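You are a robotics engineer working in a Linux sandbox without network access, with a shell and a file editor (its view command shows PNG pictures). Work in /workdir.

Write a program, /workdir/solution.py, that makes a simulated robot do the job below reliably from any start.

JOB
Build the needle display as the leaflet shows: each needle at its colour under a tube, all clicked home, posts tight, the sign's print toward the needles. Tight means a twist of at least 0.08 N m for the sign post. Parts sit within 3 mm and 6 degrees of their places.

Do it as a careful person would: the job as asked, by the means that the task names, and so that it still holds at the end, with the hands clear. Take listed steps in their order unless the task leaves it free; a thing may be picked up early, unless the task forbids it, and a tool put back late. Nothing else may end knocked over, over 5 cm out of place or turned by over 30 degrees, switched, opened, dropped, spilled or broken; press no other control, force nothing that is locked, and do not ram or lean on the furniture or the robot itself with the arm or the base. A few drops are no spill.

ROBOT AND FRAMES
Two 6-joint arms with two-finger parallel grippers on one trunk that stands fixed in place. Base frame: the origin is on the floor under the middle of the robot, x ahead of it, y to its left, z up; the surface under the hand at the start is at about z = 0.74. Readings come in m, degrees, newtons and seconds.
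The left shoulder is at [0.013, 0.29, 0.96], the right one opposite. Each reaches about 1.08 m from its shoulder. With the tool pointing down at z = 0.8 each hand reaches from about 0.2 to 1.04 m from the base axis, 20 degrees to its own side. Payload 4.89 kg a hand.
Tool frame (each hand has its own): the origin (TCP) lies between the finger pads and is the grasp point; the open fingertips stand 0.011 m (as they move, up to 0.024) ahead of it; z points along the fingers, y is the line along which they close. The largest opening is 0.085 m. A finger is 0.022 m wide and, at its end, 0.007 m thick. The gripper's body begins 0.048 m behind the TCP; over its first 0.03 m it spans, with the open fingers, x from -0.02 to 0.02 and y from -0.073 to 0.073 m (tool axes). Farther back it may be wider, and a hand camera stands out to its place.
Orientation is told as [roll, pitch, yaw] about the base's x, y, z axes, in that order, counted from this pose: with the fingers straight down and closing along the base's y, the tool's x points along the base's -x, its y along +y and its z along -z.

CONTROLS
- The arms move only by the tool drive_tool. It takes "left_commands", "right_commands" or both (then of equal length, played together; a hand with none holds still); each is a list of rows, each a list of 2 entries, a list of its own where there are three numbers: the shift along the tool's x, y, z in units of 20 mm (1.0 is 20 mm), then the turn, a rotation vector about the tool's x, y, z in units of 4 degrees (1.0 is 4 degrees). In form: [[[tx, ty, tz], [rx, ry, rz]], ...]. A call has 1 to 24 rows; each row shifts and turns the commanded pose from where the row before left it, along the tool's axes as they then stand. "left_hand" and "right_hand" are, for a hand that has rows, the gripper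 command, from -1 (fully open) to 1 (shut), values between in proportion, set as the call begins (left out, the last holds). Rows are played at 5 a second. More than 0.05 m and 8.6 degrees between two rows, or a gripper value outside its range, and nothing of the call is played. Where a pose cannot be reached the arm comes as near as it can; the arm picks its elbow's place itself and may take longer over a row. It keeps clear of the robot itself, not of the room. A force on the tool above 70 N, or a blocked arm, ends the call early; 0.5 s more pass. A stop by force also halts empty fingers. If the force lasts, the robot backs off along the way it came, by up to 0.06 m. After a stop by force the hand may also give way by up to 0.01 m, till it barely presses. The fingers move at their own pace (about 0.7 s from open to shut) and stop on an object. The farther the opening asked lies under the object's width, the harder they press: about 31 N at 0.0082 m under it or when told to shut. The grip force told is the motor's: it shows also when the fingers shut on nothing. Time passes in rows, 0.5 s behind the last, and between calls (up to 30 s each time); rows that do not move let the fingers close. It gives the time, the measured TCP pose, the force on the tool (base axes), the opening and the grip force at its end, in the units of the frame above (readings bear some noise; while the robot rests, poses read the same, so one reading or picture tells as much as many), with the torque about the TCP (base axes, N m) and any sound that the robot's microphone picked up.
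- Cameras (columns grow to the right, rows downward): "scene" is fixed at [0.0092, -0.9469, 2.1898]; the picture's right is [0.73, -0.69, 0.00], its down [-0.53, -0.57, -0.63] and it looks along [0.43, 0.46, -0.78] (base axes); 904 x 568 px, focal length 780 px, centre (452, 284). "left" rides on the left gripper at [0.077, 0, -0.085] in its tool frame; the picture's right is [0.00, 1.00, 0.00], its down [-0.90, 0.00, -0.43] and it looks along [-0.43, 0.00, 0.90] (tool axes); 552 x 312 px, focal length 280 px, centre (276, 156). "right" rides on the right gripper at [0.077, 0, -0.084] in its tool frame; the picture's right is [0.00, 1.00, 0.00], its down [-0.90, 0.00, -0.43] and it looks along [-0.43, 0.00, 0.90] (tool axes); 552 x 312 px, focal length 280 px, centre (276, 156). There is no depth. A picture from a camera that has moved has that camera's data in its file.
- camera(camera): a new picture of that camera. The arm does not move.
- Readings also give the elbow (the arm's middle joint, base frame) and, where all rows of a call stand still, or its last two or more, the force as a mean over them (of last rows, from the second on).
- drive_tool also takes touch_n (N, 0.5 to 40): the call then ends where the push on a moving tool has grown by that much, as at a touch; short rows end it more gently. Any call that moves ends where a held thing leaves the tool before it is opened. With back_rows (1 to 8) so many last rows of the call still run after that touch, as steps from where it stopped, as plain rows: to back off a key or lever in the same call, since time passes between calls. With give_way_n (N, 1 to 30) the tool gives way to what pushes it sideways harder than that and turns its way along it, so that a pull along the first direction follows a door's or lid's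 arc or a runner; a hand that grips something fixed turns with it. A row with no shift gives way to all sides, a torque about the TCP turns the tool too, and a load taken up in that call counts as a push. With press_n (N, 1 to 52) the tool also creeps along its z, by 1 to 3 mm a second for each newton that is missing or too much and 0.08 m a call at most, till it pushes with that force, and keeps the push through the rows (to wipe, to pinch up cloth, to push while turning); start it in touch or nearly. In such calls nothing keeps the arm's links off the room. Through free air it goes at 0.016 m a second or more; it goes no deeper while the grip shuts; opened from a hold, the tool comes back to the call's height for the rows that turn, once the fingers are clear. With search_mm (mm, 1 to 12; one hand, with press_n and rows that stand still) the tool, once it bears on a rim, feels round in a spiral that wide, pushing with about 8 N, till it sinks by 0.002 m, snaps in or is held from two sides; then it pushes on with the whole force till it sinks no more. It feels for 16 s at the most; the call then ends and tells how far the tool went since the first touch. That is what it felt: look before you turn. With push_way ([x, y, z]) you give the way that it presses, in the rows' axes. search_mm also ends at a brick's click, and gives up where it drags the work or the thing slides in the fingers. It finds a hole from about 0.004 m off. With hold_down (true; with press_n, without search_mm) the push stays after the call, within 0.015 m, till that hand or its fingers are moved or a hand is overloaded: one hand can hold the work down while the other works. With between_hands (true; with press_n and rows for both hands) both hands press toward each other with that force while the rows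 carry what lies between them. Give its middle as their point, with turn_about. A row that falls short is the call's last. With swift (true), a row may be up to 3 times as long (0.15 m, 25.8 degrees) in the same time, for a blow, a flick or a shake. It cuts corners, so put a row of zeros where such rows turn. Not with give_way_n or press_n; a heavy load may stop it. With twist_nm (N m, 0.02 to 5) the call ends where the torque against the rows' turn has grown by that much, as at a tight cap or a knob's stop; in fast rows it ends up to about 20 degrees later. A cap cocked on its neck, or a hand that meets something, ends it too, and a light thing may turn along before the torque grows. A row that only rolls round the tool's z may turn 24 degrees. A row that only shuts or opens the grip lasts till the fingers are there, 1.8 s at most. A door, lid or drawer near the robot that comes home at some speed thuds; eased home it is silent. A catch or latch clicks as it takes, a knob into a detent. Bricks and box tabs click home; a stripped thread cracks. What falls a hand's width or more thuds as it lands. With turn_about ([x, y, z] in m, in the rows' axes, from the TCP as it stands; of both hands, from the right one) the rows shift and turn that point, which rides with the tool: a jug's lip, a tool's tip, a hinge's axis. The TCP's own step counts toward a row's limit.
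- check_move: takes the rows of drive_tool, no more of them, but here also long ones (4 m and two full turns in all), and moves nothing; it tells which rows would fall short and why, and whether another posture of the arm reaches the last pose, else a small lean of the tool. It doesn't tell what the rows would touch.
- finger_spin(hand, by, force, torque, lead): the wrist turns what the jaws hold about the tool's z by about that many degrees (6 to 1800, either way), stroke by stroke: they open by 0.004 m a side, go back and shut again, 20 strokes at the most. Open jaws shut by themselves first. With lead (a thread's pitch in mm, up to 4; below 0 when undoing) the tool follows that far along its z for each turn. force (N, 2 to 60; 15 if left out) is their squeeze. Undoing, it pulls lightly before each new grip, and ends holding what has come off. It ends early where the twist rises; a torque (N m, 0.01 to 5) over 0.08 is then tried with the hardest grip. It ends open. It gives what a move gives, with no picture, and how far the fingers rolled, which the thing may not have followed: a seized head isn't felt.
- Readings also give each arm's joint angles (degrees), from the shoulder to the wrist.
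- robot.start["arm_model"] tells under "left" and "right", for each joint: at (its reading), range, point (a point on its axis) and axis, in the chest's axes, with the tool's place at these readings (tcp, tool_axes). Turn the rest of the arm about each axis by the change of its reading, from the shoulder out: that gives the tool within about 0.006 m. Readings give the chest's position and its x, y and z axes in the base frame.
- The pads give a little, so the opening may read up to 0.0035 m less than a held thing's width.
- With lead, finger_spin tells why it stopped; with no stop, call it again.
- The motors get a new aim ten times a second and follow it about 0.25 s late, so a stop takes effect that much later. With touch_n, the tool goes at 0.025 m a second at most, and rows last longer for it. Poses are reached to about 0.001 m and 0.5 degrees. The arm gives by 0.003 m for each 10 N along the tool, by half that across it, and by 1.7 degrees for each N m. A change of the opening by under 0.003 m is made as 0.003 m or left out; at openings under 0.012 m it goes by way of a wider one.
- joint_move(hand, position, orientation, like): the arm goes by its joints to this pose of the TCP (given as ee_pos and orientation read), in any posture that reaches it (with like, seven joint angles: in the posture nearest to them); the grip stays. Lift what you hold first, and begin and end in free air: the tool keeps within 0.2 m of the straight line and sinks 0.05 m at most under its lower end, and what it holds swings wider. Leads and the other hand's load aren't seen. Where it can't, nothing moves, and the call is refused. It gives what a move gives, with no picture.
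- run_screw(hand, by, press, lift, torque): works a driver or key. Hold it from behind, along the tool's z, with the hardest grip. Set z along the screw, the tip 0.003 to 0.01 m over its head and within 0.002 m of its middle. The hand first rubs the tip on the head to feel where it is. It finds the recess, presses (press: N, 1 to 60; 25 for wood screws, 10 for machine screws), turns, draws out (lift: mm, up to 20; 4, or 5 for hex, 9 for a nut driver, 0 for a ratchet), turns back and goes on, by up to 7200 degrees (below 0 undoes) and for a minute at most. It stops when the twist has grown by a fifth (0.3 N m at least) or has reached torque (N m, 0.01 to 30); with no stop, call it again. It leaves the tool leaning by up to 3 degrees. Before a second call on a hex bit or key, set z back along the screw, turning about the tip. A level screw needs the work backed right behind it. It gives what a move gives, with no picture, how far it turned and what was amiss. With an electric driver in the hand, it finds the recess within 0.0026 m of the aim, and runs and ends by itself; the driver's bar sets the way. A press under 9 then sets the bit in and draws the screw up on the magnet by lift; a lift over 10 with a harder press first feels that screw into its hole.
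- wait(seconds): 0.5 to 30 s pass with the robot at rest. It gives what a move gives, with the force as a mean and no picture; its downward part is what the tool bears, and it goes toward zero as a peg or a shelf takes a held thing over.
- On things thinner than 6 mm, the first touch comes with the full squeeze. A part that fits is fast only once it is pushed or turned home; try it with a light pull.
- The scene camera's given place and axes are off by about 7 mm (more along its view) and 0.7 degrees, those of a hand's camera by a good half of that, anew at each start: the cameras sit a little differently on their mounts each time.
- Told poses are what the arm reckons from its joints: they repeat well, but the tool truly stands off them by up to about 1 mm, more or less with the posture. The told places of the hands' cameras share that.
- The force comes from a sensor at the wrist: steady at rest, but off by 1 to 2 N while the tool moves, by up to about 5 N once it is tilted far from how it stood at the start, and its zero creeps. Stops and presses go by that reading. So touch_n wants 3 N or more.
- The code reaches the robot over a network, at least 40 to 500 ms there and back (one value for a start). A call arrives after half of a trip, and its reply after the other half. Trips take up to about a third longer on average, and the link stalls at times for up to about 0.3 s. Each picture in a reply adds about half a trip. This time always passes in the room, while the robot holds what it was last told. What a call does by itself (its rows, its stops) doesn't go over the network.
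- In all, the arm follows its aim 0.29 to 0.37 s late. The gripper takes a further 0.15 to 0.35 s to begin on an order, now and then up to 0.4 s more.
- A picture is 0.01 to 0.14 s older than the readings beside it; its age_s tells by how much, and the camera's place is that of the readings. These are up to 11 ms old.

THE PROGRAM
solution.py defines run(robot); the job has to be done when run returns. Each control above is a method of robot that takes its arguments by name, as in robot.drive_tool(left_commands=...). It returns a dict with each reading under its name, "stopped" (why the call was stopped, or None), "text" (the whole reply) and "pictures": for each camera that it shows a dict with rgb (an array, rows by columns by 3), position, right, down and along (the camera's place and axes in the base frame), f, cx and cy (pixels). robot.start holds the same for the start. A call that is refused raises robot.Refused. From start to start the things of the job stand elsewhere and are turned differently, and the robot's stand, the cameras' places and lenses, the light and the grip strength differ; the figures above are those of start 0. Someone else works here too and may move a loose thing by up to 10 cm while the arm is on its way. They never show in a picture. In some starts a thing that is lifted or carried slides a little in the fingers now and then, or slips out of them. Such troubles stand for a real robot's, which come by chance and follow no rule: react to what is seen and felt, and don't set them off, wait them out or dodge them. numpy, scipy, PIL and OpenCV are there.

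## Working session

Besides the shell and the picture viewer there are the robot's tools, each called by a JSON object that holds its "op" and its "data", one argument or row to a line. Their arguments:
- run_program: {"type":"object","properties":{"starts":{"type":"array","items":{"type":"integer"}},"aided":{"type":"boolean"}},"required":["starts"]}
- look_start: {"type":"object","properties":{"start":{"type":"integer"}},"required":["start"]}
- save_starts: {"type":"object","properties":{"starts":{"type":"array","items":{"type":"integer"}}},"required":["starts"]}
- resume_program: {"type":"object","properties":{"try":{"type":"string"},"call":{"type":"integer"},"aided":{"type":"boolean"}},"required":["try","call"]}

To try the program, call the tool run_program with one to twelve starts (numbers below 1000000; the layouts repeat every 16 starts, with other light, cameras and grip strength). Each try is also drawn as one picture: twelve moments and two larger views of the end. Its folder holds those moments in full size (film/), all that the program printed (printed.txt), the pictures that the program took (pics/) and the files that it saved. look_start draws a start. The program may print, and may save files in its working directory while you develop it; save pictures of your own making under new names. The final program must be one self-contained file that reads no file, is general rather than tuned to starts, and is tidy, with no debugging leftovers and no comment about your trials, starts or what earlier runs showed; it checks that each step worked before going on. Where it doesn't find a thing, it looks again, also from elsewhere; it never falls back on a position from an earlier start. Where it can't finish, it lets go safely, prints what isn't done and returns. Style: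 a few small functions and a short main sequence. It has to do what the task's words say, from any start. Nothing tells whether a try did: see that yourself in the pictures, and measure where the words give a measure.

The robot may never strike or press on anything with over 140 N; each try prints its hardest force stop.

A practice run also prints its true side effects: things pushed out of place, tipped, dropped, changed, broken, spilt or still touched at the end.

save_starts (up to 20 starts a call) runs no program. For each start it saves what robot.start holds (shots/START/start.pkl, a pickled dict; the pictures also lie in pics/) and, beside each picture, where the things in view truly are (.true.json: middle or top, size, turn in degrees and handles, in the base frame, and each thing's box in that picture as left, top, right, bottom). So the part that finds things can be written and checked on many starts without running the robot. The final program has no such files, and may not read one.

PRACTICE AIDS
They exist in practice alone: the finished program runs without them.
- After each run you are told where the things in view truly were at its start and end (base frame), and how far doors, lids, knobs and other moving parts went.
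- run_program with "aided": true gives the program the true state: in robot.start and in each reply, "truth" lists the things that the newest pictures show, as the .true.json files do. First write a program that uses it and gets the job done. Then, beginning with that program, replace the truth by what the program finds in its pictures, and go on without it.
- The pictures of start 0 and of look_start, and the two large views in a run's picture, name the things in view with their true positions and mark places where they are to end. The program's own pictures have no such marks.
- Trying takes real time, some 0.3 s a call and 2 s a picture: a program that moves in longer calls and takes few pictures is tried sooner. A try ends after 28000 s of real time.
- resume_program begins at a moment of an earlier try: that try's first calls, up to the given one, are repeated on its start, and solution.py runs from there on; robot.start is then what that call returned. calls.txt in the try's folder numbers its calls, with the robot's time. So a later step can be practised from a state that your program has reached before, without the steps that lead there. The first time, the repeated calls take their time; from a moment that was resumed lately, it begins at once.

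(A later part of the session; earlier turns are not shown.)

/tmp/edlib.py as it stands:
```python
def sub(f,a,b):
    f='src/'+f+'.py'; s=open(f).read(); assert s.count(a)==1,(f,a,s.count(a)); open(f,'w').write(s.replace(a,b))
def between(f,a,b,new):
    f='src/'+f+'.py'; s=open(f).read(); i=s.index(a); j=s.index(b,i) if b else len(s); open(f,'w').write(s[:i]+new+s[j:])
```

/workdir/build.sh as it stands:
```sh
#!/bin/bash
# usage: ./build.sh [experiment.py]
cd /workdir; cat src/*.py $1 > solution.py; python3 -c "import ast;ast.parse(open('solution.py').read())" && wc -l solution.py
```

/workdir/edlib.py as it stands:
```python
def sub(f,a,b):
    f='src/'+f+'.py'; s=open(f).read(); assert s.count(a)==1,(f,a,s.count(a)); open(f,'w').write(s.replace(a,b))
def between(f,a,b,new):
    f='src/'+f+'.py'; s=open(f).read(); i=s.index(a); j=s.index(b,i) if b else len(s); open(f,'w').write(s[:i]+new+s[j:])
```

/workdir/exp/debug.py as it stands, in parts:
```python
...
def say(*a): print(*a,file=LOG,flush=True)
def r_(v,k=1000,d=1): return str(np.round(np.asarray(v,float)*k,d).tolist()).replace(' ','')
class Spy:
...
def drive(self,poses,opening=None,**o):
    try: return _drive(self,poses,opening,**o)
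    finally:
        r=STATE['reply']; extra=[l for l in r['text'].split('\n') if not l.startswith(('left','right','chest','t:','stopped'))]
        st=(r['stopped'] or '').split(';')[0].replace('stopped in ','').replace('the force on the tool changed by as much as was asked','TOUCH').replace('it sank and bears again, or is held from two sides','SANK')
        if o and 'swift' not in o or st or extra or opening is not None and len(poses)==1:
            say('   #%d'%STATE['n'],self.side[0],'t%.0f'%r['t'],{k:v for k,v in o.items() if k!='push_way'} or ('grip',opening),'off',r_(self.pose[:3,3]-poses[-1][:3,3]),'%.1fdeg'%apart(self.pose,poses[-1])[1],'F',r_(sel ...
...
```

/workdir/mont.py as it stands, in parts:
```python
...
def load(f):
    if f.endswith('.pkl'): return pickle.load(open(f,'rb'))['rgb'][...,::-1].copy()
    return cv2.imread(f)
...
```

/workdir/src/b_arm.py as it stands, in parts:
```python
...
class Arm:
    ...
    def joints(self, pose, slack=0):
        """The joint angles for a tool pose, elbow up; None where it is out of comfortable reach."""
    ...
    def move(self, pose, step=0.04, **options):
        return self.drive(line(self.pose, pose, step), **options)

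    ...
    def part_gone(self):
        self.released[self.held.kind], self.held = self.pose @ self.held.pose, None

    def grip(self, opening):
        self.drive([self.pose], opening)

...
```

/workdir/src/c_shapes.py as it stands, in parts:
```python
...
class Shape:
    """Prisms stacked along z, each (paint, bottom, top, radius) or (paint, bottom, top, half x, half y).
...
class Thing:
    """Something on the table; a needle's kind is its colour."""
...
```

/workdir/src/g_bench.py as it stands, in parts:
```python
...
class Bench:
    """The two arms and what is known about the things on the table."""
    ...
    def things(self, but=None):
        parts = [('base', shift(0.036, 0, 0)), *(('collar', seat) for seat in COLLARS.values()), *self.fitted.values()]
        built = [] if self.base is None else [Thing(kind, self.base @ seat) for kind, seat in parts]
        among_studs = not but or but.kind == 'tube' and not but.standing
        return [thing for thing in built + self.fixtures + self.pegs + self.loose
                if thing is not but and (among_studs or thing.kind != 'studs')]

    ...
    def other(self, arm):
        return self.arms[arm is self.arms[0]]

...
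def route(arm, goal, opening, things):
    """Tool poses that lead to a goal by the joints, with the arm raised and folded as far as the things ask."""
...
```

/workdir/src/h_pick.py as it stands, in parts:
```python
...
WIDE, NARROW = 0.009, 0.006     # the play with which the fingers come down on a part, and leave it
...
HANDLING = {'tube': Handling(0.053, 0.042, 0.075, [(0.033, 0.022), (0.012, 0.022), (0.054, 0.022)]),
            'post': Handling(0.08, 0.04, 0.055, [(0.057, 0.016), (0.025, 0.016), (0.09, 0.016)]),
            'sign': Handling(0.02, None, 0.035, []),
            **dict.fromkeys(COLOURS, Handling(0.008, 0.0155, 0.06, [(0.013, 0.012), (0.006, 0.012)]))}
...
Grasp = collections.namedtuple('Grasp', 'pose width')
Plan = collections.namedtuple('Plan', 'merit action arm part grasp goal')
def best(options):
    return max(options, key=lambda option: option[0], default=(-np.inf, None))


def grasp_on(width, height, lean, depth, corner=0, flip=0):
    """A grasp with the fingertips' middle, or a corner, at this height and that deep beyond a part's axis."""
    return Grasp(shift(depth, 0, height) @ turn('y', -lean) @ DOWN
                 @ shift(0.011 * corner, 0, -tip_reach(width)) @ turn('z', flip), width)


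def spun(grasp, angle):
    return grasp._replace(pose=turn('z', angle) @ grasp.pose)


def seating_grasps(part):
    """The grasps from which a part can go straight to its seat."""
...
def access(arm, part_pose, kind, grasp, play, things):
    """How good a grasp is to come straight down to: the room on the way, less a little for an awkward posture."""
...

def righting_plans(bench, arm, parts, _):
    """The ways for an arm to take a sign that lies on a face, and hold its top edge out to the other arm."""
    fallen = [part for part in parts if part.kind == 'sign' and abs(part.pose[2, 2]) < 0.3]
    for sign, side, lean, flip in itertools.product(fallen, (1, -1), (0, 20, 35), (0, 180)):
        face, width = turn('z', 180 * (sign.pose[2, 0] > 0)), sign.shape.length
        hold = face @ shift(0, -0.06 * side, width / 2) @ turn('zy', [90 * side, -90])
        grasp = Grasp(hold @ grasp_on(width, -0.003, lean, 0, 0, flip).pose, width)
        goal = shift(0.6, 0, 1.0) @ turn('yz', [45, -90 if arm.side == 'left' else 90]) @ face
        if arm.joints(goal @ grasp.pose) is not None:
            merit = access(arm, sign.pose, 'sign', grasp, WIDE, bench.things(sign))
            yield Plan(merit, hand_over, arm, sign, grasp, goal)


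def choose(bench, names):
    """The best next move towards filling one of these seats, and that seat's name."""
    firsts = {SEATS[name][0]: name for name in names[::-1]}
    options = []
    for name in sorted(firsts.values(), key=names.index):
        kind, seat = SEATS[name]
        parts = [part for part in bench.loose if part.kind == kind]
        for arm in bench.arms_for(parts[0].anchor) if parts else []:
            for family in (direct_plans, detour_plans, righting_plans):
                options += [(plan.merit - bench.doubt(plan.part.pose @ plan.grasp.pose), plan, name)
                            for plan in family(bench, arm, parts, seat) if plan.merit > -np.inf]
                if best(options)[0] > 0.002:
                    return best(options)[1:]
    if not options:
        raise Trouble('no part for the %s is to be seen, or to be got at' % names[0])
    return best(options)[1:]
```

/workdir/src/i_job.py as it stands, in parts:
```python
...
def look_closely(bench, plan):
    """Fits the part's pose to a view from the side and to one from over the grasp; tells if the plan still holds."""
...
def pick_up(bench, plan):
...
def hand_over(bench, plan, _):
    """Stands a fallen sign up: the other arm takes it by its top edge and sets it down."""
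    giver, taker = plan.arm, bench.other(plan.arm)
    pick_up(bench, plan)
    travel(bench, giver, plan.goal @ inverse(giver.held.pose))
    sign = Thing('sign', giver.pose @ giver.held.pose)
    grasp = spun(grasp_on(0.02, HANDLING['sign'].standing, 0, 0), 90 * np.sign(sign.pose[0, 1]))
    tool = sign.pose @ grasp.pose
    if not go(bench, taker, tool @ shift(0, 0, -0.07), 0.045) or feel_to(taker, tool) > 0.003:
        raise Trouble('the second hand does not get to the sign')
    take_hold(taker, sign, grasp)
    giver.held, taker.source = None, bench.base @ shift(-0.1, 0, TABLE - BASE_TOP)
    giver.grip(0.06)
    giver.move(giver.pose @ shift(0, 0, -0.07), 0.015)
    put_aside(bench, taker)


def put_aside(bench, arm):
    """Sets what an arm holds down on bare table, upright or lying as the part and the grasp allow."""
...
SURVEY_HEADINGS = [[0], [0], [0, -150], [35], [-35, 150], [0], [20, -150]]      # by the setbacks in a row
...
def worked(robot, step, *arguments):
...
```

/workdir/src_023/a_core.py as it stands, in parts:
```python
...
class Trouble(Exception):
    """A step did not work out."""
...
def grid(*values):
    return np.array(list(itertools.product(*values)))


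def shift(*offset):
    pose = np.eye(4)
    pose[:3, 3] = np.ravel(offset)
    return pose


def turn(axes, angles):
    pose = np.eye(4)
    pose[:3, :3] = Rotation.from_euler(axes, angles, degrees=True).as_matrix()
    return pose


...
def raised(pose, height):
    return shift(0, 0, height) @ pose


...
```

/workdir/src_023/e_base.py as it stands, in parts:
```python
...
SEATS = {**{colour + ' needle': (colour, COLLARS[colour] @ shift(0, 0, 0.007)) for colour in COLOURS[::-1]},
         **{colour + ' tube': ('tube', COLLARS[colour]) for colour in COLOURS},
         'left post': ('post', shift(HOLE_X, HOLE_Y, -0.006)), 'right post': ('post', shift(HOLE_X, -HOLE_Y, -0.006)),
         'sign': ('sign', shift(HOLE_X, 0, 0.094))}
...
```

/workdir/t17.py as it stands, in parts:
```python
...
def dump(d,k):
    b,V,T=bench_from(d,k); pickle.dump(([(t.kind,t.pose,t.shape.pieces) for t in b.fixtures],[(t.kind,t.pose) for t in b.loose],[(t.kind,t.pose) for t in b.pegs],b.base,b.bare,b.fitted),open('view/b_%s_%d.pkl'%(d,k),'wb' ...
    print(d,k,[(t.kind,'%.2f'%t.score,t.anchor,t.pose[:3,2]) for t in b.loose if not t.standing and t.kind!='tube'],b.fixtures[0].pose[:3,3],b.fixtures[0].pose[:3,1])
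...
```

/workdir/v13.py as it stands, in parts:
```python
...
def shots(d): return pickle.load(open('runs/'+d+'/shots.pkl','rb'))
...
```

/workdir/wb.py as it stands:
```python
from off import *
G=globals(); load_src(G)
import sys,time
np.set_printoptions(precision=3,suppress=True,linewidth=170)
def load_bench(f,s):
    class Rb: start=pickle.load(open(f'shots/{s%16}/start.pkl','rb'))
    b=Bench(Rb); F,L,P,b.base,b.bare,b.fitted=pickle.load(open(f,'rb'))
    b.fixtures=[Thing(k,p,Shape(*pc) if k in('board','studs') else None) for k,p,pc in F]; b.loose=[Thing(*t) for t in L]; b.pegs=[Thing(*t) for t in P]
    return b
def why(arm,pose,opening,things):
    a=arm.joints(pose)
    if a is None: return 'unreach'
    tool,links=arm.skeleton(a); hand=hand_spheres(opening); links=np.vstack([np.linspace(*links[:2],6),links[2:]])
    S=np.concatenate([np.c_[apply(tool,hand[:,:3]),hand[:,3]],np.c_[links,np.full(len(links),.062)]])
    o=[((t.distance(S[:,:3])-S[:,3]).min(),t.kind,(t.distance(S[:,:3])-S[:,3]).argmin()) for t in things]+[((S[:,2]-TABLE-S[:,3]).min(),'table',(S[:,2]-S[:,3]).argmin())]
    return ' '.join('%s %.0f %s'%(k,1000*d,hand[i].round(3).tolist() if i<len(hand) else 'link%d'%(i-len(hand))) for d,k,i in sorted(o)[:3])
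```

```bash
cd /workdir && grep -H "choose sign" runs/020_*/log.txt runs/023_*/log.txt | cut -c1-140; cat exp/e13.py | head -30; sed -n '1,3p' runs/020_start80/calls.txt
```

```text
runs/020_start80/log.txt:#710 choose sign right insert from [706.0,-53.0,757.0] stand lean 10 w 20 merit 7.0
runs/020_start82/log.txt:#645 choose sign left insert from [709.0,22.0,757.0] stand lean 35 w 20 merit 6.5
runs/020_start83/log.txt:#776 choose sign right insert from [708.0,-57.0,757.0] stand lean 25 w 20 merit 6.9
runs/020_start87/log.txt:#758 choose sign right insert from [677.0,-117.0,757.0] stand lean 25 w 20 merit 6.9
runs/020_start88/log.txt:#562 choose sign right insert from [735.0,-10.0,757.0] stand lean 35 w 20 merit 6.6
runs/020_start92/log.txt:#580 choose sign right insert from [725.0,-23.0,757.0] stand lean 25 w 20 merit 6.8
runs/023_start100/log.txt:#604 choose sign right insert from [669.0,-60.0,757.0] stand lean 25 w 20 merit 6.9
runs/023_start101/log.txt:#621 choose sign left insert from [668.0,135.0,757.0] stand lean 25 w 20 merit 6.9
runs/023_start102/log.txt:#848 choose sign left insert from [669.0,19.0,757.0] stand lean 25 w 20 merit 6.8
runs/023_start106/log.txt:#1478 choose sign right insert from [703.0,-4.0,757.0] stand lean 10 w 20 merit 7.0
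runs/023_start107/log.txt:#641 choose sign left insert from [667.0,26.0,757.0] stand lean 25 w 20 merit 6.9
runs/023_start109/log.txt:#704 choose sign left insert from [665.0,34.0,757.0] stand lean 25 w 20 merit 6.9
runs/023_start97/log.txt:#607 choose sign right insert from [620.0,-54.0,757.0] stand lean 25 w 20 merit 6.8

# practice only: maps where the post drops in
def run(robot):
    bench=Bench(Spy(robot)); arm=bench.arms[1]; tool=raised(arm.pose,-HANDLING['post'].rise)
    def truth():
        T=robot.camera(camera='right')['truth']; P=[t for t in T if 'post' in t['name'] and t['centre'][1]>0]
        U=sorted((t for t in T if 'tube' in t['name']),key=lambda t:-t['centre'][1])
        return [(r_(t['centre']),t['tilt']) for t in P+U[:1]+U[-1:]]
    print(truth())
    for y in (0,-.0008,.0008,-.0016):
        row=[]
        for x in np.arange(-.0024,.0017,.0008):
            spot=shift(x,y,.005)@tool
            arm.settle(raised(spot,.004)); feel_to(arm,raised(spot,-.011))
            d=arm.pose[:3,3]-tool[:3,3]; row.append(r_(d)); 
            if y==0 and abs(x+.0008)<1e-5: print(truth())
            arm.move(raised(arm.pose,.009-d[2]))
        print(*row)
1 1.7 s drive_tool
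2 7.3 s drive_tool
3 8.3 s drive_tool
```

```bash
cd /workdir && cat > exp/e14.py <<'EOF'

# practice only: drops the sign on the way, again and again
_go=go
def go(bench,arm,goal,opening=None):
    if arm.held and STATE.get('drop'):
        way=route(arm,goal,arm.opening,bench.things())
        if way:
            k=max(1,int(len(way)*STATE['rng'].uniform(0,.9))); arm.drive(way[:k]); STATE['drop']=False
            say('  !! #%d'%STATE['n'],'go DROP_%s_at_%s'%(arm.held.kind,r_((arm.pose@arm.held.pose)[:3,3],d=0)))
            arm.part_gone(); arm.drive(way[k:k+3] or [arm.pose],arm.opening+.01); arm.grip(0)
            raise Trouble('dropped on purpose')
    return _go(bench,arm,goal,opening)
def run(robot):
    spy=Spy(robot); bench=Bench(spy); STATE['rng']=np.random.default_rng(int(abs(robot.start['right_ee_pos'][0])*1e5))
    bench.fitted={n:v for n,v in SEATS.items() if n!='sign'}; bench.tight={'left post','right post'}
    for arm in bench.arms: arm.move(raised(arm.pose,.06))
    try:
        for rnd in range(4):
            STATE['drop']=True
            for k in range(5):
                if worked(spy,survey,bench,SURVEY_HEADINGS[k]) and worked(spy,build,bench): say('  !! #0 run ROUND_OK_%d'%rnd); break
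                for arm in bench.arms: worked(spy,free_hand,bench,arm)
            else: say('  !! #0 run ROUND_FAILED'); return
            if rnd==3: return
            del bench.fitted['sign']; bench.loose=[Thing('sign',bench.base@SEATS['sign'][1])]
            plan,_=choose(bench,['sign']); look_closely(bench,plan); pick_up(bench,plan); put_aside(bench,plan.arm)
    finally: pickle.dump(SHOTS,open('shots.pkl','wb'))
EOF
./build.sh "exp/debug.py exp/e14.py"
```

```text
1567 solution.py
```

{"op": "resume_program", "data": {
  "try": "020_start88",
  "call": 562,
  "aided": true
}}

```text
start 88: the program ran to its end; ended at 2138 s after 381 calls; force stops 0; side effects: none; picture: runs/025_start88/film.png
truly, at the start (base frame, m): header sign middle [0.735, -0.01, 0.757], turned 92.0 degrees; white sample needle middle [0.935, 0.283, 0.779], turned -87.0 degrees; pink sample needle middle [0.88, 0.258, 0.779], turned -87.0 degrees; yellow sample needle middle [0.937, 0.238, 0.779], turned -87.0 degrees; green sample needle middle [0.876, 0.348, 0.779], turned -87.0 degrees; blue sample needle middle [0.882, 0.213, 0.779], turned -87.0 degrees; purple sample needle middle [0.878, 0.303, 0.779], turned -87.0 degrees; orange sample needle middle [0.933, 0.328, 0.779], turned -87.0 degrees; cover tube middle [0.737, -0.248, 0.752], turned -49.0 degrees; cover tube middle [0.691, -0.328, 0.752], turned -72.0 degrees; cover tube middle [0.701, -0.447, 0.752], turned 26.0 degrees; cover tube middle [0.746, -0.521, 0.752], turned -58.0 degrees; cover tube middle [0.83, -0.302, 0.764], turned -42.0 degrees; cover tube middle [0.856, -0.367, 0.789], turned -87.0 degrees; cover tube middle [0.87, -0.492, 0.752], turned -105.0 degrees; sign post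 middle [0.947, -0.275, 0.805], turned -68.0 degrees
truly, at the end (base frame, m): header sign middle [0.754, 0.025, 0.757], turned 55.0 degrees; white sample needle middle [0.882, 0.076, 0.799], turned -101.0 degrees; pink sample needle middle [0.882, 0.034, 0.799], turned -102.0 degrees; yellow sample needle middle [0.883, -0.008, 0.799], turned -117.0 degrees; green sample needle middle [0.883, -0.05, 0.799], turned -97.0 degrees; blue sample needle middle [0.884, -0.092, 0.799], turned -133.0 degrees; purple sample needle middle [0.884, -0.134, 0.799], turned -116.0 degrees; orange sample needle middle [0.884, -0.176, 0.799], turned -116.0 degrees; cover tube middle [0.883, -0.05, 0.802], turned 120.0 degrees; cover tube middle [0.882, 0.034, 0.802], turned -107.0 degrees; cover tube middle [0.884, -0.092, 0.802], turned -103.0 degrees; cover tube middle [0.883, -0.008, 0.802], turned -104.0 degrees; cover tube middle [0.884, -0.176, 0.802], turned -119.0 degrees; cover tube middle [0.882, 0.076, 0.802], turned -56.0 degrees; cover tube middle [0.884, -0.134, 0.802], turned 148.0 degrees; sign post middle [0.923, 0.108, 0.815], turned -33.0 degrees
Setback: dropped on purpose.
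Setback: no part for the sign is to be seen, or to be got at.
Setback: no part for the sign is to be seen, or to be got at.
Setback: no part for the sign is to be seen, or to be got at.
Setback: no part for the sign is to be seen, or to be got at.
```

```bash
cd /workdir; python3 brief.py runs/025_start88; cat p2.py
```

```text
== runs/025_start88

#56 survey si66 [859.8,-51.3] 
#65 siS R|35 m6.6 c.70[-0,0,0] 
!! #79 go DROP_sign_at_[802.0,-23.0,847.0] 
!! #81 travel dropped on purpose 
#125 survey si70_[754,25,757] [859.7,-51.1] 
!! #133 choose no part for the sign is to be seen, or to be got at 
#219 survey si61_[753,25,757] [859.8,-51.4] 
!! #228 choose no part for the sign is to be seen, or to be got at 
#274 survey si71_[754,25,757] [859.9,-51.5] 
!! #282 choose no part for the sign is to be seen, or to be got at 
#368 survey si64_[753,26,757] [859.8,-51.3] 
!! #377 choose no part for the sign is to be seen, or to be got at 
!! #0 run ROUND_FAILED
"""finder + planner on a recorded survey"""
from off import *
G=globals(); load_src(G)
import sys,time,re
np.set_printoptions(precision=3,suppress=True,linewidth=150)
def bench_from(d,k):
    n,E,T,after=run_surveys(G,'runs/'+d)[k]; s=int(d.split('start')[1])
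    class Rb: start=pickle.load(open(f'shots/{s%16}/start.pkl','rb'))
    b=Bench(Rb); V=[shot_view(G,e) for e in E]; old=shot_view(G,after).things
    for name,(kind,seat) in SEATS.items():
        if any(t.kind==kind and near(t.pose,old[0].pose@shift(-.036,0,0)@seat,1e-6,1e-3) for t in old): b.fitted[name]=kind,seat
    b.pegs=[t for t in old if t.kind=='peg']; b.fixtures=[t for t in shot_view(G,run_surveys(G,'runs/'+d)[0][3]).things if t.kind=='leaflet']
    for a in b.arms: a.camera_error=np.ones(6)
    G['sweep']=lambda b,a,h:[v for v in V if v.e['side']==a.side]
    survey(b,[0]); return b,V,T
def show(p,name):
    return '%s %s %s m%.1f w%.0f tilt%.0f'%(name,p.action.__name__,p.arm.side[0],1000*p.merit,1000*p.grasp.width,np.degrees(np.arccos(-(p.part.pose@p.grasp.pose)[2,2])))
def play(b,stages):
    for names in stages:
        for _ in range(20):
            if not b.lacking(names): break
            t0=time.time()
            try: p,name=choose(b,b.lacking(names))
            except Trouble as e: print('   !!',e); return
            print('  ',show(p,name),'%.0fs'%(time.time()-t0),flush=True)
            if p.action is insert: b.loose.remove(p.part); b.fitted[name]=SEATS[name]
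            else: p.part.pose=p.goal
if __name__=='__main__':
  for arg in sys.argv[1:]:
    d,k,st=arg.split(':'); t0=time.time(); b,V,T=bench_from(d,int(k))
    print(d,k,'%.0fs'%(time.time()-t0),' '.join('%s%.0f'%(t.kind[:2],100*t.score) for t in b.loose),[(t.kind,t.anchor) for t in b.loose if not t.standing and t.kind!='tube'])
    play(b,[STAGES[int(c)] for c in st])
```

View /workdir/runs/025_start88/film.png

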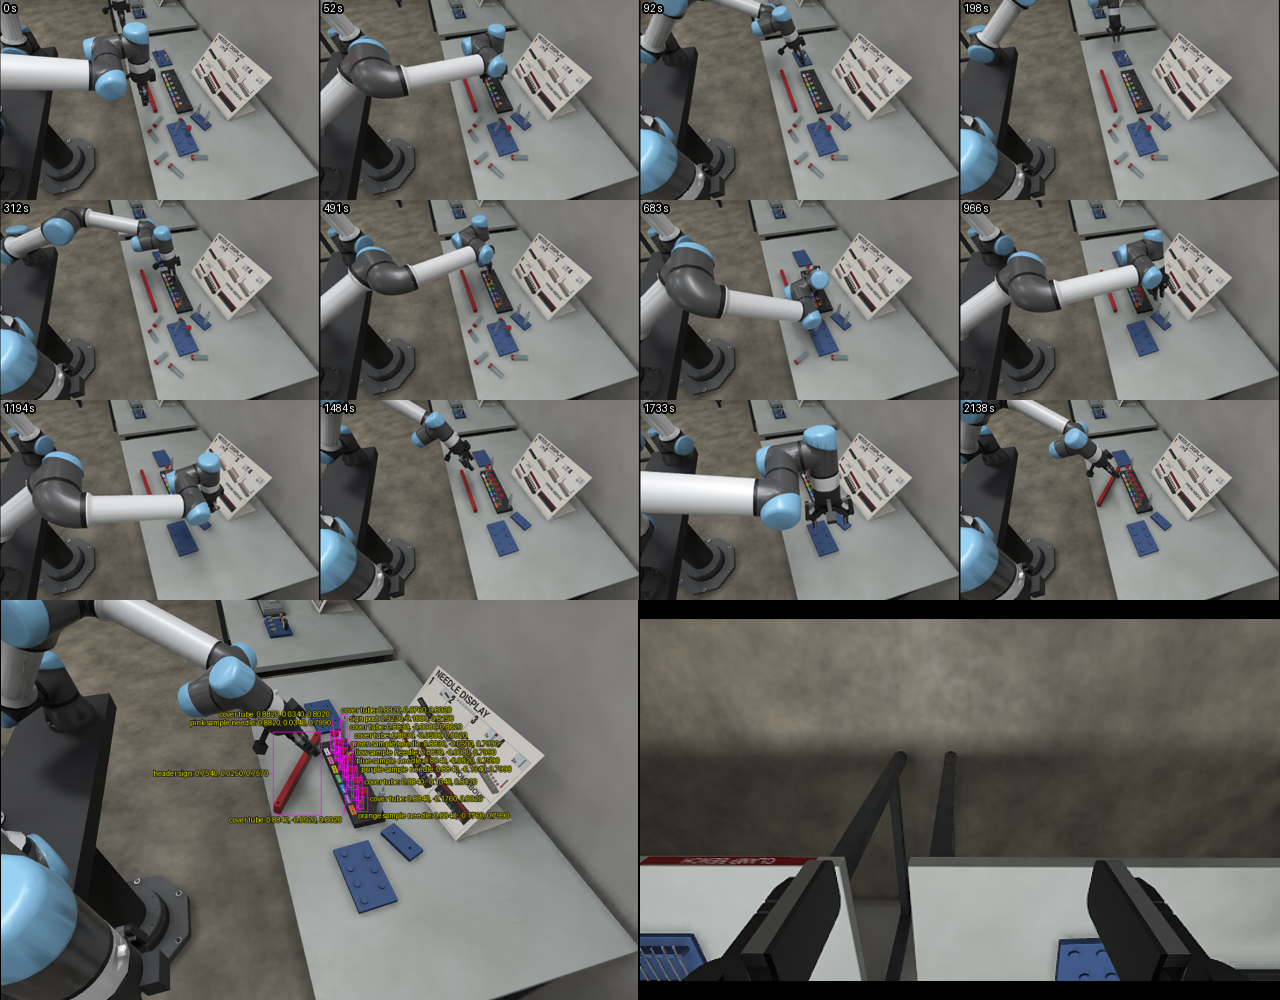

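```bash
cd /workdir && export OMP_NUM_THREADS=1 && python3 - <<'EOF'
import pickle,numpy as np
S=pickle.load(open('runs/025_start88/shots.pkl','rb'))
last=None
for e in S:
    for t in e['truth']:
        if 'header' in t['name']:
            k={a:b for a,b in t.items() if a not in('box','name')}
            if k!=last: print(e['n'],k)
            last=k
for e in S[::8]:
    for t in e['things']:
        if t[0]=='sign': print(e['n'],t[1][:3,:3].round(2).tolist())
EOF
sed -n '/#65 /,/#125/p' runs/025_start88/log.txt | cut -c1-160
```

```text
7 {'centre': [0.735, -0.01, 0.757], 'size': [0.344, 0.02, 0.034], 'yaw': 92.0, 'tilt': 0, 'foot_top_z': [0.74, 0.774]}
88 {'centre': [0.754, 0.025, 0.757], 'size': [0.344, 0.02, 0.034], 'yaw': 55.0, 'tilt': 180, 'foot_top_z': [0.74, 0.774]}
59 [[-1.0, 0.03, 0.0], [-0.03, -1.0, 0.0], [0.0, 0.0, 1.0]]
148 [[0.82, -0.57, -0.0], [-0.57, -0.82, -0.0], [0.0, 0.0, -1.0]]
166 [[0.82, -0.57, -0.0], [-0.57, -0.82, -0.0], [0.0, 0.0, -1.0]]
185 [[0.82, -0.57, -0.0], [-0.57, -0.82, -0.0], [0.0, 0.0, -1.0]]
203 [[0.82, -0.57, -0.0], [-0.57, -0.82, -0.0], [0.0, 0.0, -1.0]]
219 [[0.82, -0.57, -0.0], [-0.57, -0.82, -0.0], [0.0, 0.0, -1.0]]
243 [[0.82, -0.57, -0.0], [-0.57, -0.82, -0.0], [0.0, 0.0, -1.0]]
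262 [[0.82, -0.57, -0.0], [-0.57, -0.82, -0.0], [0.0, 0.0, -1.0]]
278 [[0.82, -0.57, -0.0], [-0.57, -0.82, -0.0], [0.0, 0.0, -1.0]]
301 [[0.82, -0.57, -0.0], [-0.57, -0.82, -0.0], [0.0, 0.0, -1.0]]
319 [[0.82, -0.57, -0.0], [-0.57, -0.82, -0.0], [0.0, 0.0, -1.0]]
338 [[0.82, -0.57, -0.0], [-0.57, -0.82, -0.0], [0.0, 0.0, -1.0]]
356 [[0.82, -0.57, -0.0], [-0.57, -0.82, -0.0], [0.0, 0.0, -1.0]]
373 [[0.82, -0.57, -0.0], [-0.57, -0.82, -0.0], [0.0, 0.0, -1.0]]
#65 choose sign right insert from [735.0,-10.0,757.0] stand lean 35 w 20 merit 6.6
  base moved [-0.2,-1.2] yaw 0.67
  close 0.70 moved [-0.2,0.2,0.0] 0.1deg err [-0,0,0] tilt 0/0 
   #76 r t1528 {'touch_n': 4} off [-0.3,0.5,0.2] 0.6deg F [0.9,-1.3,-3.3] T [-0.1,0.09,-0.12] gap 28.8 
   #77 r t1530 ('grip', 0) off [0.0,0.0,-0.1] 0.0deg F [1.1,-0.9,-2.6] T [-0.19,0.1,-0.19] gap 19.9 
  !! #79 go DROP_sign_at_[802.0,-23.0,847.0]
   #81 r t1540 ('grip', 0) off [0.0,0.0,0.0] 0.0deg F [0.0,-0.7,-3.0] T [0.01,0.04,-0.05] gap 0.0 
  !! #81 travel dropped on purpose
  !! #81 insert dropped on purpose
  !! #81 fill dropped on purpose
   #82 l t1541 ('grip', 0.0911) off [-0.1,0.1,0.0] 0.1deg F [0.4,0.1,0.8] T [0.01,0.06,0.04] gap 85.1 
   #84 r t1544 ('grip', 0.006) off [0.0,0.0,0.1] 0.0deg F [0.1,-0.6,-3.0] T [0.0,0.05,-0.05] gap 5.9 
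   #86 r t1547 ('grip', 0.0852) off [0.1,-0.1,0.0] 0.0deg F [0.0,-0.4,-3.4] T [-0.05,0.02,-0.04] gap 85.1 
   #105 l t1580 ('grip', 0.0852) off [-0.1,0.1,0.0] 0.0deg F [0.3,0.2,0.4] T [-0.01,0.02,0.03] gap 85.1 
#125 survey si70_[754,25,757] [859.7,-51.1]
```

```bash
cd /workdir && export OMP_NUM_THREADS=1 && python3 - <<'EOF'
from edlib import *
between('h_pick','def righting_plans','def choose','''def righting_plans(bench, arm, parts, _):
    """The ways for an arm to take a fallen sign, and hold its top edge out to the other arm."""
    fallen = [part for part in parts if part.kind == 'sign' and not part.standing]
    for sign, (roll, side, lean, flip) in itertools.product(fallen, grid((90, -90, 180), (1, -1), (0, 20, 35), (0, 180))):
        width, height = (0.02, 0.003) if roll == 180 else (0.034, -0.003)
        hold = shift(0, -0.06 * side, sign.shape.anchor) @ turn('zy', [90 * side, roll])
        grasp = Grasp(hold @ grasp_on(width, height, lean, 0, 0, flip).pose, width)
        goal = shift(0.6, 0, 1.0) @ turn('zyz', [180 * (roll == 90), abs(roll) / 2, -90 * arm.mirror[1, 1] * -1])
        if (sign.pose @ hold)[2, 2] > 0.95 and arm.joints(goal @ grasp.pose) is not None:
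            merit = access(arm, sign.pose, 'sign', grasp, WIDE, bench.things(sign))
            yield Plan(merit, hand_over, arm, sign, grasp, goal)


'''.replace('-90 * arm.mirror[1, 1] * -1','90 * arm.mirror[1, 1]'))
between('i_job',"    grasp = spun(grasp_on(0.02, HANDLING['sign']","    tool = sign.pose @ grasp.pose","""    _, grasp = best((taker.joints(sign.pose @ grasp.pose, -6) is not None, grasp)
                    for grasp in seating_grasps(Thing('sign', np.eye(4))))
""")
EOF
cat > t24.py <<'EOF'
from wb import *
import time
for s in (0,17,18,24,25):
    W,base,bare=pickle.load(open(f'view/w{s}.pkl','rb'))
    class Rb: start=pickle.load(open(f'shots/{s%16}/start.pkl','rb'))
    b=Bench(Rb); T=[Thing(k,p,Shape(*pc) if k in('board','studs') else None) for k,p,pc in W]; b.base=base; b.bare=bare
    b.fixtures=[t for t in T if t.kind in('board','studs','leaflet')]; sign=[t for t in T if t.kind=='sign'][0]; b.loose=[sign]
    b.fitted={n:v for n,v in SEATS.items() if n!='sign'}
    p0=sign.pose; o=[]
    for st in (shift(-0.017,0,0.01)@turn('y',90), shift(0.017,0,0.01)@turn('y',-90), shift(0,0,0.034)@turn('yz',[180,0]), shift(0,0,0.034)@turn('yz',[180,140])):
        sign.pose=p0@st; t0=time.time()
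        try:
            p,n=choose(b,['sign']); 
            g=p.goal; taker=b.other(p.arm)
            ok, gr = best((taker.joints(g @ grasp.pose, -6) is not None, grasp) for grasp in seating_grasps(Thing('sign', np.eye(4)))); tool=g@gr.pose
            def j(a,p): r=a.joints(p); return r is not None and r.round()
            o.append('%s m%.1f pick%s give%s %s %s take%s x%s %s %s'%(p.arm.side[0],p.merit*1000,(sign.pose@p.grasp.pose)[:3,2].round(1),(g@p.grasp.pose)[:3,2].round(1),(g@p.grasp.pose)[:3,3].round(2),j(p.arm,g@p.grasp.pose),tool[:3,2].round(1),tool[:3,0].round(1),j(taker,tool),j(taker,tool@shift(0,0,-.07))))
        except Trouble as e: o.append('NONE')
    print(s,p0[:2,3],*o,sep='\n   ',flush=True)
EOF
python3 t24.py
```

```text
0
   [ 0.705 -0.053]
   r m7.1 pick[ 0.  0. -1.] give[ 0.   0.7 -0.7] [ 0.54 -0.    1.03] [  13.   12.  109.  133.   46. -162.] take[-0.2 -0.7 -0.7] x[-1.   0.1  0.1] [  8.  20.  93. 107.  44.   2.] [ 4. 17. 88. 94. 45. -5.]
   r m7.1 pick[ 0.  0. -1.] give[ 0.   0.7 -0.7] [ 0.66 -0.    1.03] [ 11.  25.  90. 125.  46.  15.] take[ 0.2 -0.7 -0.7] x[-1.  -0.1 -0.1] [ 10.  15. 108. 145.  49.  22.] [  4.   7. 108. 133.  47.  16.]
   r m7.1 pick[-0.1  0.6 -0.8] give[-0.6  0.8  0. ] [ 0.67 -0.    1.  ] [  6.  64.  33.   7.  29. -90.] take[-0.6 -0.8 -0. ] x[-0.8  0.6  0. ] [  4.  51.  59.  19.  31. -90.] [ -1.  55.  51.  15.  36. -90.]
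   l m6.7 pick[ 0.3  0.5 -0.8] give[-0.6 -0.8  0. ] [0.67 0.   1.  ] [  6.  64.  33.   7.  29. -90.] take[-0.6  0.8 -0. ] x[-0.8 -0.6 -0. ] [  4.  51.  59.  19.  31. -90.] [ -1.  55.  51.  15.  36. -90.]
17
   [ 0.62  -0.053]
   r m7.2 pick[ 0.  -0.3 -0.9] give[-0.3  0.7 -0.7] [ 0.67 -0.    1.02] [10. 36. 67. 85. 44. -6.] take[-0.2 -0.7 -0.7] x[-1.   0.1  0.1] [  8.  20.  93. 107.  44.   2.] [ 4. 17. 88. 94. 45. -5.]
   r m7.2 pick[ 0.  -0.3 -0.9] give[ 0.3  0.7 -0.7] [ 0.53 -0.    1.02] [  17.   10.  121.  169.   58. -143.] take[ 0.2 -0.7 -0.7] x[-1.  -0.1 -0.1] [ 10.  15. 108. 145.  49.  22.] [  4.   7. 108. 133.  47.  16.]
   r m7.0 pick[ 0.  -0.6 -0.8] give[-0.6  0.8  0. ] [ 0.67 -0.    1.  ] [  6.  64.  33.   7.  29. -90.] take[-0.6 -0.8 -0. ] x[-0.8  0.6  0. ] [  4.  51.  59.  19.  31. -90.] [ -1.  55.  51.  15.  36. -90.]
   r m6.7 pick[ 0.4  0.5 -0.8] give[-0.6  0.8  0. ] [ 0.67 -0.    1.  ] [ 6. 64. 33.  7. 29. 90.] take[-0.6 -0.8 -0. ] x[-0.8  0.6  0. ] [  4.  51.  59.  19.  31. -90.] [ -1.  55.  51.  15.  36. -90.]
18
   [0.708 0.022]
   l m7.2 pick[ 0.  0. -1.] give[ 0.  -0.7 -0.7] [0.66 0.   1.03] [  11.   25.   90.  125.   46. -165.] take[ 0.2  0.7 -0.7] x[-1.   0.1 -0.1] [ 10.  15. 108. 145.  49.  22.] [  4.   7. 108. 133.  47.  16.]
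   l m7.2 pick[ 0.  0. -1.] give[ 0.  -0.7 -0.7] [0.54 0.   1.03] [ 13.  12. 109. 133.  46.  18.] take[-0.2  0.7 -0.7] x[-1.  -0.1  0.1] [  8.  20.  93. 107.  44.   2.] [ 4. 17. 88. 94. 45. -5.]
   l m6.8 pick[ 0.1 -0.6 -0.8] give[-0.6 -0.8  0. ] [0.67 0.   1.  ] [ 6. 64. 33.  7. 29. 90.] take[-0.6  0.8 -0. ] x[-0.8 -0.6 -0. ] [  4.  51.  59.  19.  31. -90.] [ -1.  55.  51.  15.  36. -90.]
   l m6.8 pick[ 0.3  0.5 -0.8] give[-0.6 -0.8  0. ] [0.67 0.   1.  ] [  6.  64.  33.   7.  29. -90.] take[-0.6  0.8 -0. ] x[-0.8 -0.6 -0. ] [  4.  51.  59.  19.  31. -90.] [ -1.  55.  51.  15.  36. -90.]
24
   [ 0.734 -0.01 ]
   r m7.2 pick[ 0.  0. -1.] give[ 0.   0.7 -0.7] [ 0.54 -0.    1.03] [ 13.  12. 109. 133.  46.  18.] take[-0.2 -0.7 -0.7] x[-1.   0.1  0.1] [  8.  20.  93. 107.  44.   2.] [ 4. 17. 88. 94. 45. -5.]
   r m7.2 pick[ 0.  0. -1.] give[ 0.   0.7 -0.7] [ 0.66 -0.    1.03] [  11.   25.   90.  125.   46. -165.] take[ 0.2 -0.7 -0.7] x[-1.  -0.1 -0.1] [ 10.  15. 108. 145.  49.  22.] [  4.   7. 108. 133.  47.  16.]
   NONE
   r m6.9 pick[ 0.4  0.4 -0.8] give[-0.6  0.8  0. ] [ 0.67 -0.    1.  ] [ 6. 64. 33.  7. 29. 90.] take[-0.6 -0.8 -0. ] x[-0.8  0.6  0. ] [  4.  51.  59.  19.  31. -90.] [ -1.  55.  51.  15.  36. -90.]
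25
   [0.643 0.093]
   l m7.1 pick[ 0.   0.3 -0.9] give[-0.3 -0.7 -0.7] [0.67 0.   1.02] [10. 36. 67. 85. 44. -6.] take[ 0.2  0.7 -0.7] x[-1.   0.1 -0.1] [ 10.  15. 108. 145.  49.  22.] [  4.   7. 108. 133.  47.  16.]
   l m7.1 pick[ 0.   0.3 -0.9] give[ 0.3 -0.7 -0.7] [0.53 0.   1.02] [  17.   10.  121.  169.   58. -143.] take[-0.2  0.7 -0.7] x[-1.  -0.1  0.1] [  8.  20.  93. 107.  44.   2.] [ 4. 17. 88. 94. 45. -5.]
   l m7.1 pick[ 0.1  0.6 -0.8] give[-0.6 -0.8  0. ] [0.67 0.   1.  ] [  6.  64.  33.   7.  29. -90.] take[-0.6  0.8 -0. ] x[-0.8 -0.6 -0. ] [  4.  51.  59.  19.  31. -90.] [ -1.  55.  51.  15.  36. -90.]
   l m7.4 pick[-0.4 -0.4 -0.8] give[-0.6 -0.8  0. ] [0.67 0.   1.  ] [  6.  64.  33.   7.  29. -90.] take[-0.6  0.8 -0. ] x[-0.8 -0.6 -0. ] [  4.  51.  59.  19.  31. -90.] [ -1.  55.  51.  15.  36. -90.]
```

```bash
cd /workdir && export OMP_NUM_THREADS=1 && python3 - <<'EOF'
from edlib import *
between('h_pick','def righting_plans','def choose','''def righting_plans(bench, arm, parts, _):
    """The ways for an arm to take a fallen sign, and hold its top edge out to the other arm."""
    fallen = [part for part in parts if part.kind == 'sign' and not part.standing]
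    stances = grid((90, -90, 180, -180), (1, -1), (0, 20, 35), (0, 180))
    for sign, (roll, side, lean, flip) in itertools.product(fallen, stances):
        width, height = (0.02, 0.003) if abs(roll) == 180 else (0.034, -0.003)
        hold = shift(0, -0.06 * side, sign.shape.anchor) @ turn('zy', [90 * side, roll])
        grasp = Grasp(hold @ grasp_on(width, height, lean, 0, 0, flip).pose, width)
        goal = shift(0.6, 0, 1.0) @ turn('zyz', [180 * (roll > 0), abs(roll) / 2, 90 * arm.mirror[1, 1]])
        if (sign.pose @ hold)[2, 2] > 0.95 and arm.joints(goal @ grasp.pose) is not None:
            merit = access(arm, sign.pose, 'sign', grasp, WIDE, bench.things(sign))
            yield Plan(merit, hand_over, arm, sign, grasp, goal)


''')
EOF
python3 t24.py | cut -c1-80; ./build.sh "exp/debug.py exp/e14.py"
```

```text
0
   [ 0.705 -0.053]
   r m7.1 pick[ 0.  0. -1.] give[ 0.   0.7 -0.7] [ 0.54 -0.    1.03] [  13.   12
   r m7.1 pick[ 0.  0. -1.] give[ 0.   0.7 -0.7] [ 0.66 -0.    1.03] [ 11.  25. 
   r m7.1 pick[-0.1  0.6 -0.8] give[-0.6  0.8  0. ] [ 0.67 -0.    1.  ] [  6.  6
   r m6.8 pick[ 0.3  0.5 -0.8] give[-0.6  0.8 -0. ] [ 0.67 -0.    1.  ] [ 6. 64.
17
   [ 0.62  -0.053]
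   r m7.2 pick[ 0.  -0.3 -0.9] give[-0.3  0.7 -0.7] [ 0.67 -0.    1.02] [10. 36.
   r m7.2 pick[ 0.  -0.3 -0.9] give[ 0.3  0.7 -0.7] [ 0.53 -0.    1.02] [  17.  
   r m7.0 pick[ 0.  -0.6 -0.8] give[-0.6  0.8  0. ] [ 0.67 -0.    1.  ] [  6.  6
   r m6.9 pick[-0.4 -0.5 -0.8] give[-0.6  0.8 -0. ] [ 0.67 -0.    1.  ] [  6.  6
18
   [0.708 0.022]
   l m7.2 pick[ 0.  0. -1.] give[ 0.  -0.7 -0.7] [0.66 0.   1.03] [  11.   25.  
   l m7.2 pick[ 0.  0. -1.] give[ 0.  -0.7 -0.7] [0.54 0.   1.03] [ 13.  12. 109
   l m6.8 pick[ 0.1 -0.6 -0.8] give[-0.6 -0.8  0. ] [0.67 0.   1.  ] [ 6. 64. 33
   l m7.2 pick[-0.3 -0.5 -0.8] give[-0.6 -0.8  0. ] [0.67 0.   1.  ] [  6.  64. 
24
   [ 0.734 -0.01 ]
   r m7.2 pick[ 0.  0. -1.] give[ 0.   0.7 -0.7] [ 0.54 -0.    1.03] [ 13.  12. 
   r m7.2 pick[ 0.  0. -1.] give[ 0.   0.7 -0.7] [ 0.66 -0.    1.03] [  11.   25
   r m6.9 pick[-0.   0.6 -0.8] give[-0.6  0.8 -0. ] [ 0.67 -0.    1.  ] [ 6. 64.
   r m6.9 pick[ 0.4  0.4 -0.8] give[-0.6  0.8  0. ] [ 0.67 -0.    1.  ] [ 6. 64.
25
   [0.643 0.093]
   l m7.1 pick[ 0.   0.3 -0.9] give[-0.3 -0.7 -0.7] [0.67 0.   1.02] [10. 36. 67
   l m7.1 pick[ 0.   0.3 -0.9] give[ 0.3 -0.7 -0.7] [0.53 0.   1.02] [  17.   10
   l m7.1 pick[ 0.1  0.6 -0.8] give[-0.6 -0.8  0. ] [0.67 0.   1.  ] [  6.  64. 
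   l m7.4 pick[-0.4 -0.4 -0.8] give[-0.6 -0.8  0. ] [0.67 0.   1.  ] [  6.  64. 
1569 solution.py
```

{"op": "resume_program", "data": {
  "try": "020_start88",
  "call": 562,
  "aided": true
}}

```text
start 88: the program ran to its end; ended at 2091 s after 357 calls; force stops 0; side effects: none; picture: runs/026_start88/film.png
truly, at the start (base frame, m): header sign middle [0.735, -0.01, 0.757], turned 92.0 degrees; white sample needle middle [0.935, 0.283, 0.779], turned -87.0 degrees; pink sample needle middle [0.88, 0.258, 0.779], turned -87.0 degrees; yellow sample needle middle [0.937, 0.238, 0.779], turned -87.0 degrees; green sample needle middle [0.876, 0.348, 0.779], turned -87.0 degrees; blue sample needle middle [0.882, 0.213, 0.779], turned -87.0 degrees; purple sample needle middle [0.878, 0.303, 0.779], turned -87.0 degrees; orange sample needle middle [0.933, 0.328, 0.779], turned -87.0 degrees; cover tube middle [0.737, -0.248, 0.752], turned -49.0 degrees; cover tube middle [0.691, -0.328, 0.752], turned -72.0 degrees; cover tube middle [0.701, -0.447, 0.752], turned 26.0 degrees; cover tube middle [0.746, -0.521, 0.752], turned -58.0 degrees; cover tube middle [0.83, -0.302, 0.764], turned -42.0 degrees; cover tube middle [0.856, -0.367, 0.789], turned -87.0 degrees; cover tube middle [0.87, -0.492, 0.752], turned -105.0 degrees; sign post middle [0.947, -0.275, 0.805], turned -68.0 degrees
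truly, at the end (base frame, m): header sign middle [0.777, -0.005, 0.807], turned 37.0 degrees; pink sample needle middle [0.882, 0.034, 0.799], turned -102.0 degrees; yellow sample needle middle [0.883, -0.008, 0.799], turned -117.0 degrees; green sample needle middle [0.883, -0.05, 0.799], turned -97.0 degrees; blue sample needle middle [0.884, -0.092, 0.799], turned -133.0 degrees; purple sample needle middle [0.884, -0.134, 0.799], turned -116.0 degrees; orange sample needle middle [0.884, -0.176, 0.799], turned -116.0 degrees; cover tube middle [0.883, -0.05, 0.802], turned 120.0 degrees; cover tube middle [0.882, 0.034, 0.802], turned -107.0 degrees; cover tube middle [0.884, -0.092, 0.802], turned -103.0 degrees; cover tube middle [0.883, -0.008, 0.802], turned -104.0 degrees; cover tube middle [0.884, -0.176, 0.802], turned -119.0 degrees; cover tube middle [0.882, 0.076, 0.802], turned -56.0 degrees; cover tube middle [0.884, -0.134, 0.802], turned 148.0 degrees; sign post middle [0.923, 0.108, 0.815], turned -33.0 degrees; sign post middle [0.927, -0.208, 0.815], turned -60.0 degrees
Setback: dropped on purpose.
Setback: not in place: white tube.
Setback: not in place: white needle.
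Setback: no part for the white needle is to be seen, or to be got at.
Setback: no part for the white needle is to be seen, or to be got at.
```

```bash
cd /workdir; python3 brief.py runs/026_start88; sed -n '/#125 survey/,/white/p' runs/026_start88/log.txt | cut -c1-170 | head -40
```

```text
== runs/026_start88

#56 survey si67 [860.1,-51.5] 
#65 siS R|35 m6.6 c.68[-1,0,0] 
!! #80 go DROP_sign_at_[801.0,-21.0,847.0] 
!! #82 travel dropped on purpose 
#126 survey  [860.2,-51.1] 
!! #130 inspect not in place: white tube 
#216 survey  [860.1,-50.8] 
!! #221 inspect not in place: white needle 
#267 survey  [860.0,-49.7] 
!! #267 choose no part for the white needle is to be seen, or to be got at 
#353 survey  [859.6,-50.3] 
!! #353 choose no part for the white needle is to be seen, or to be got at 
!! #0 run ROUND_FAILED
```

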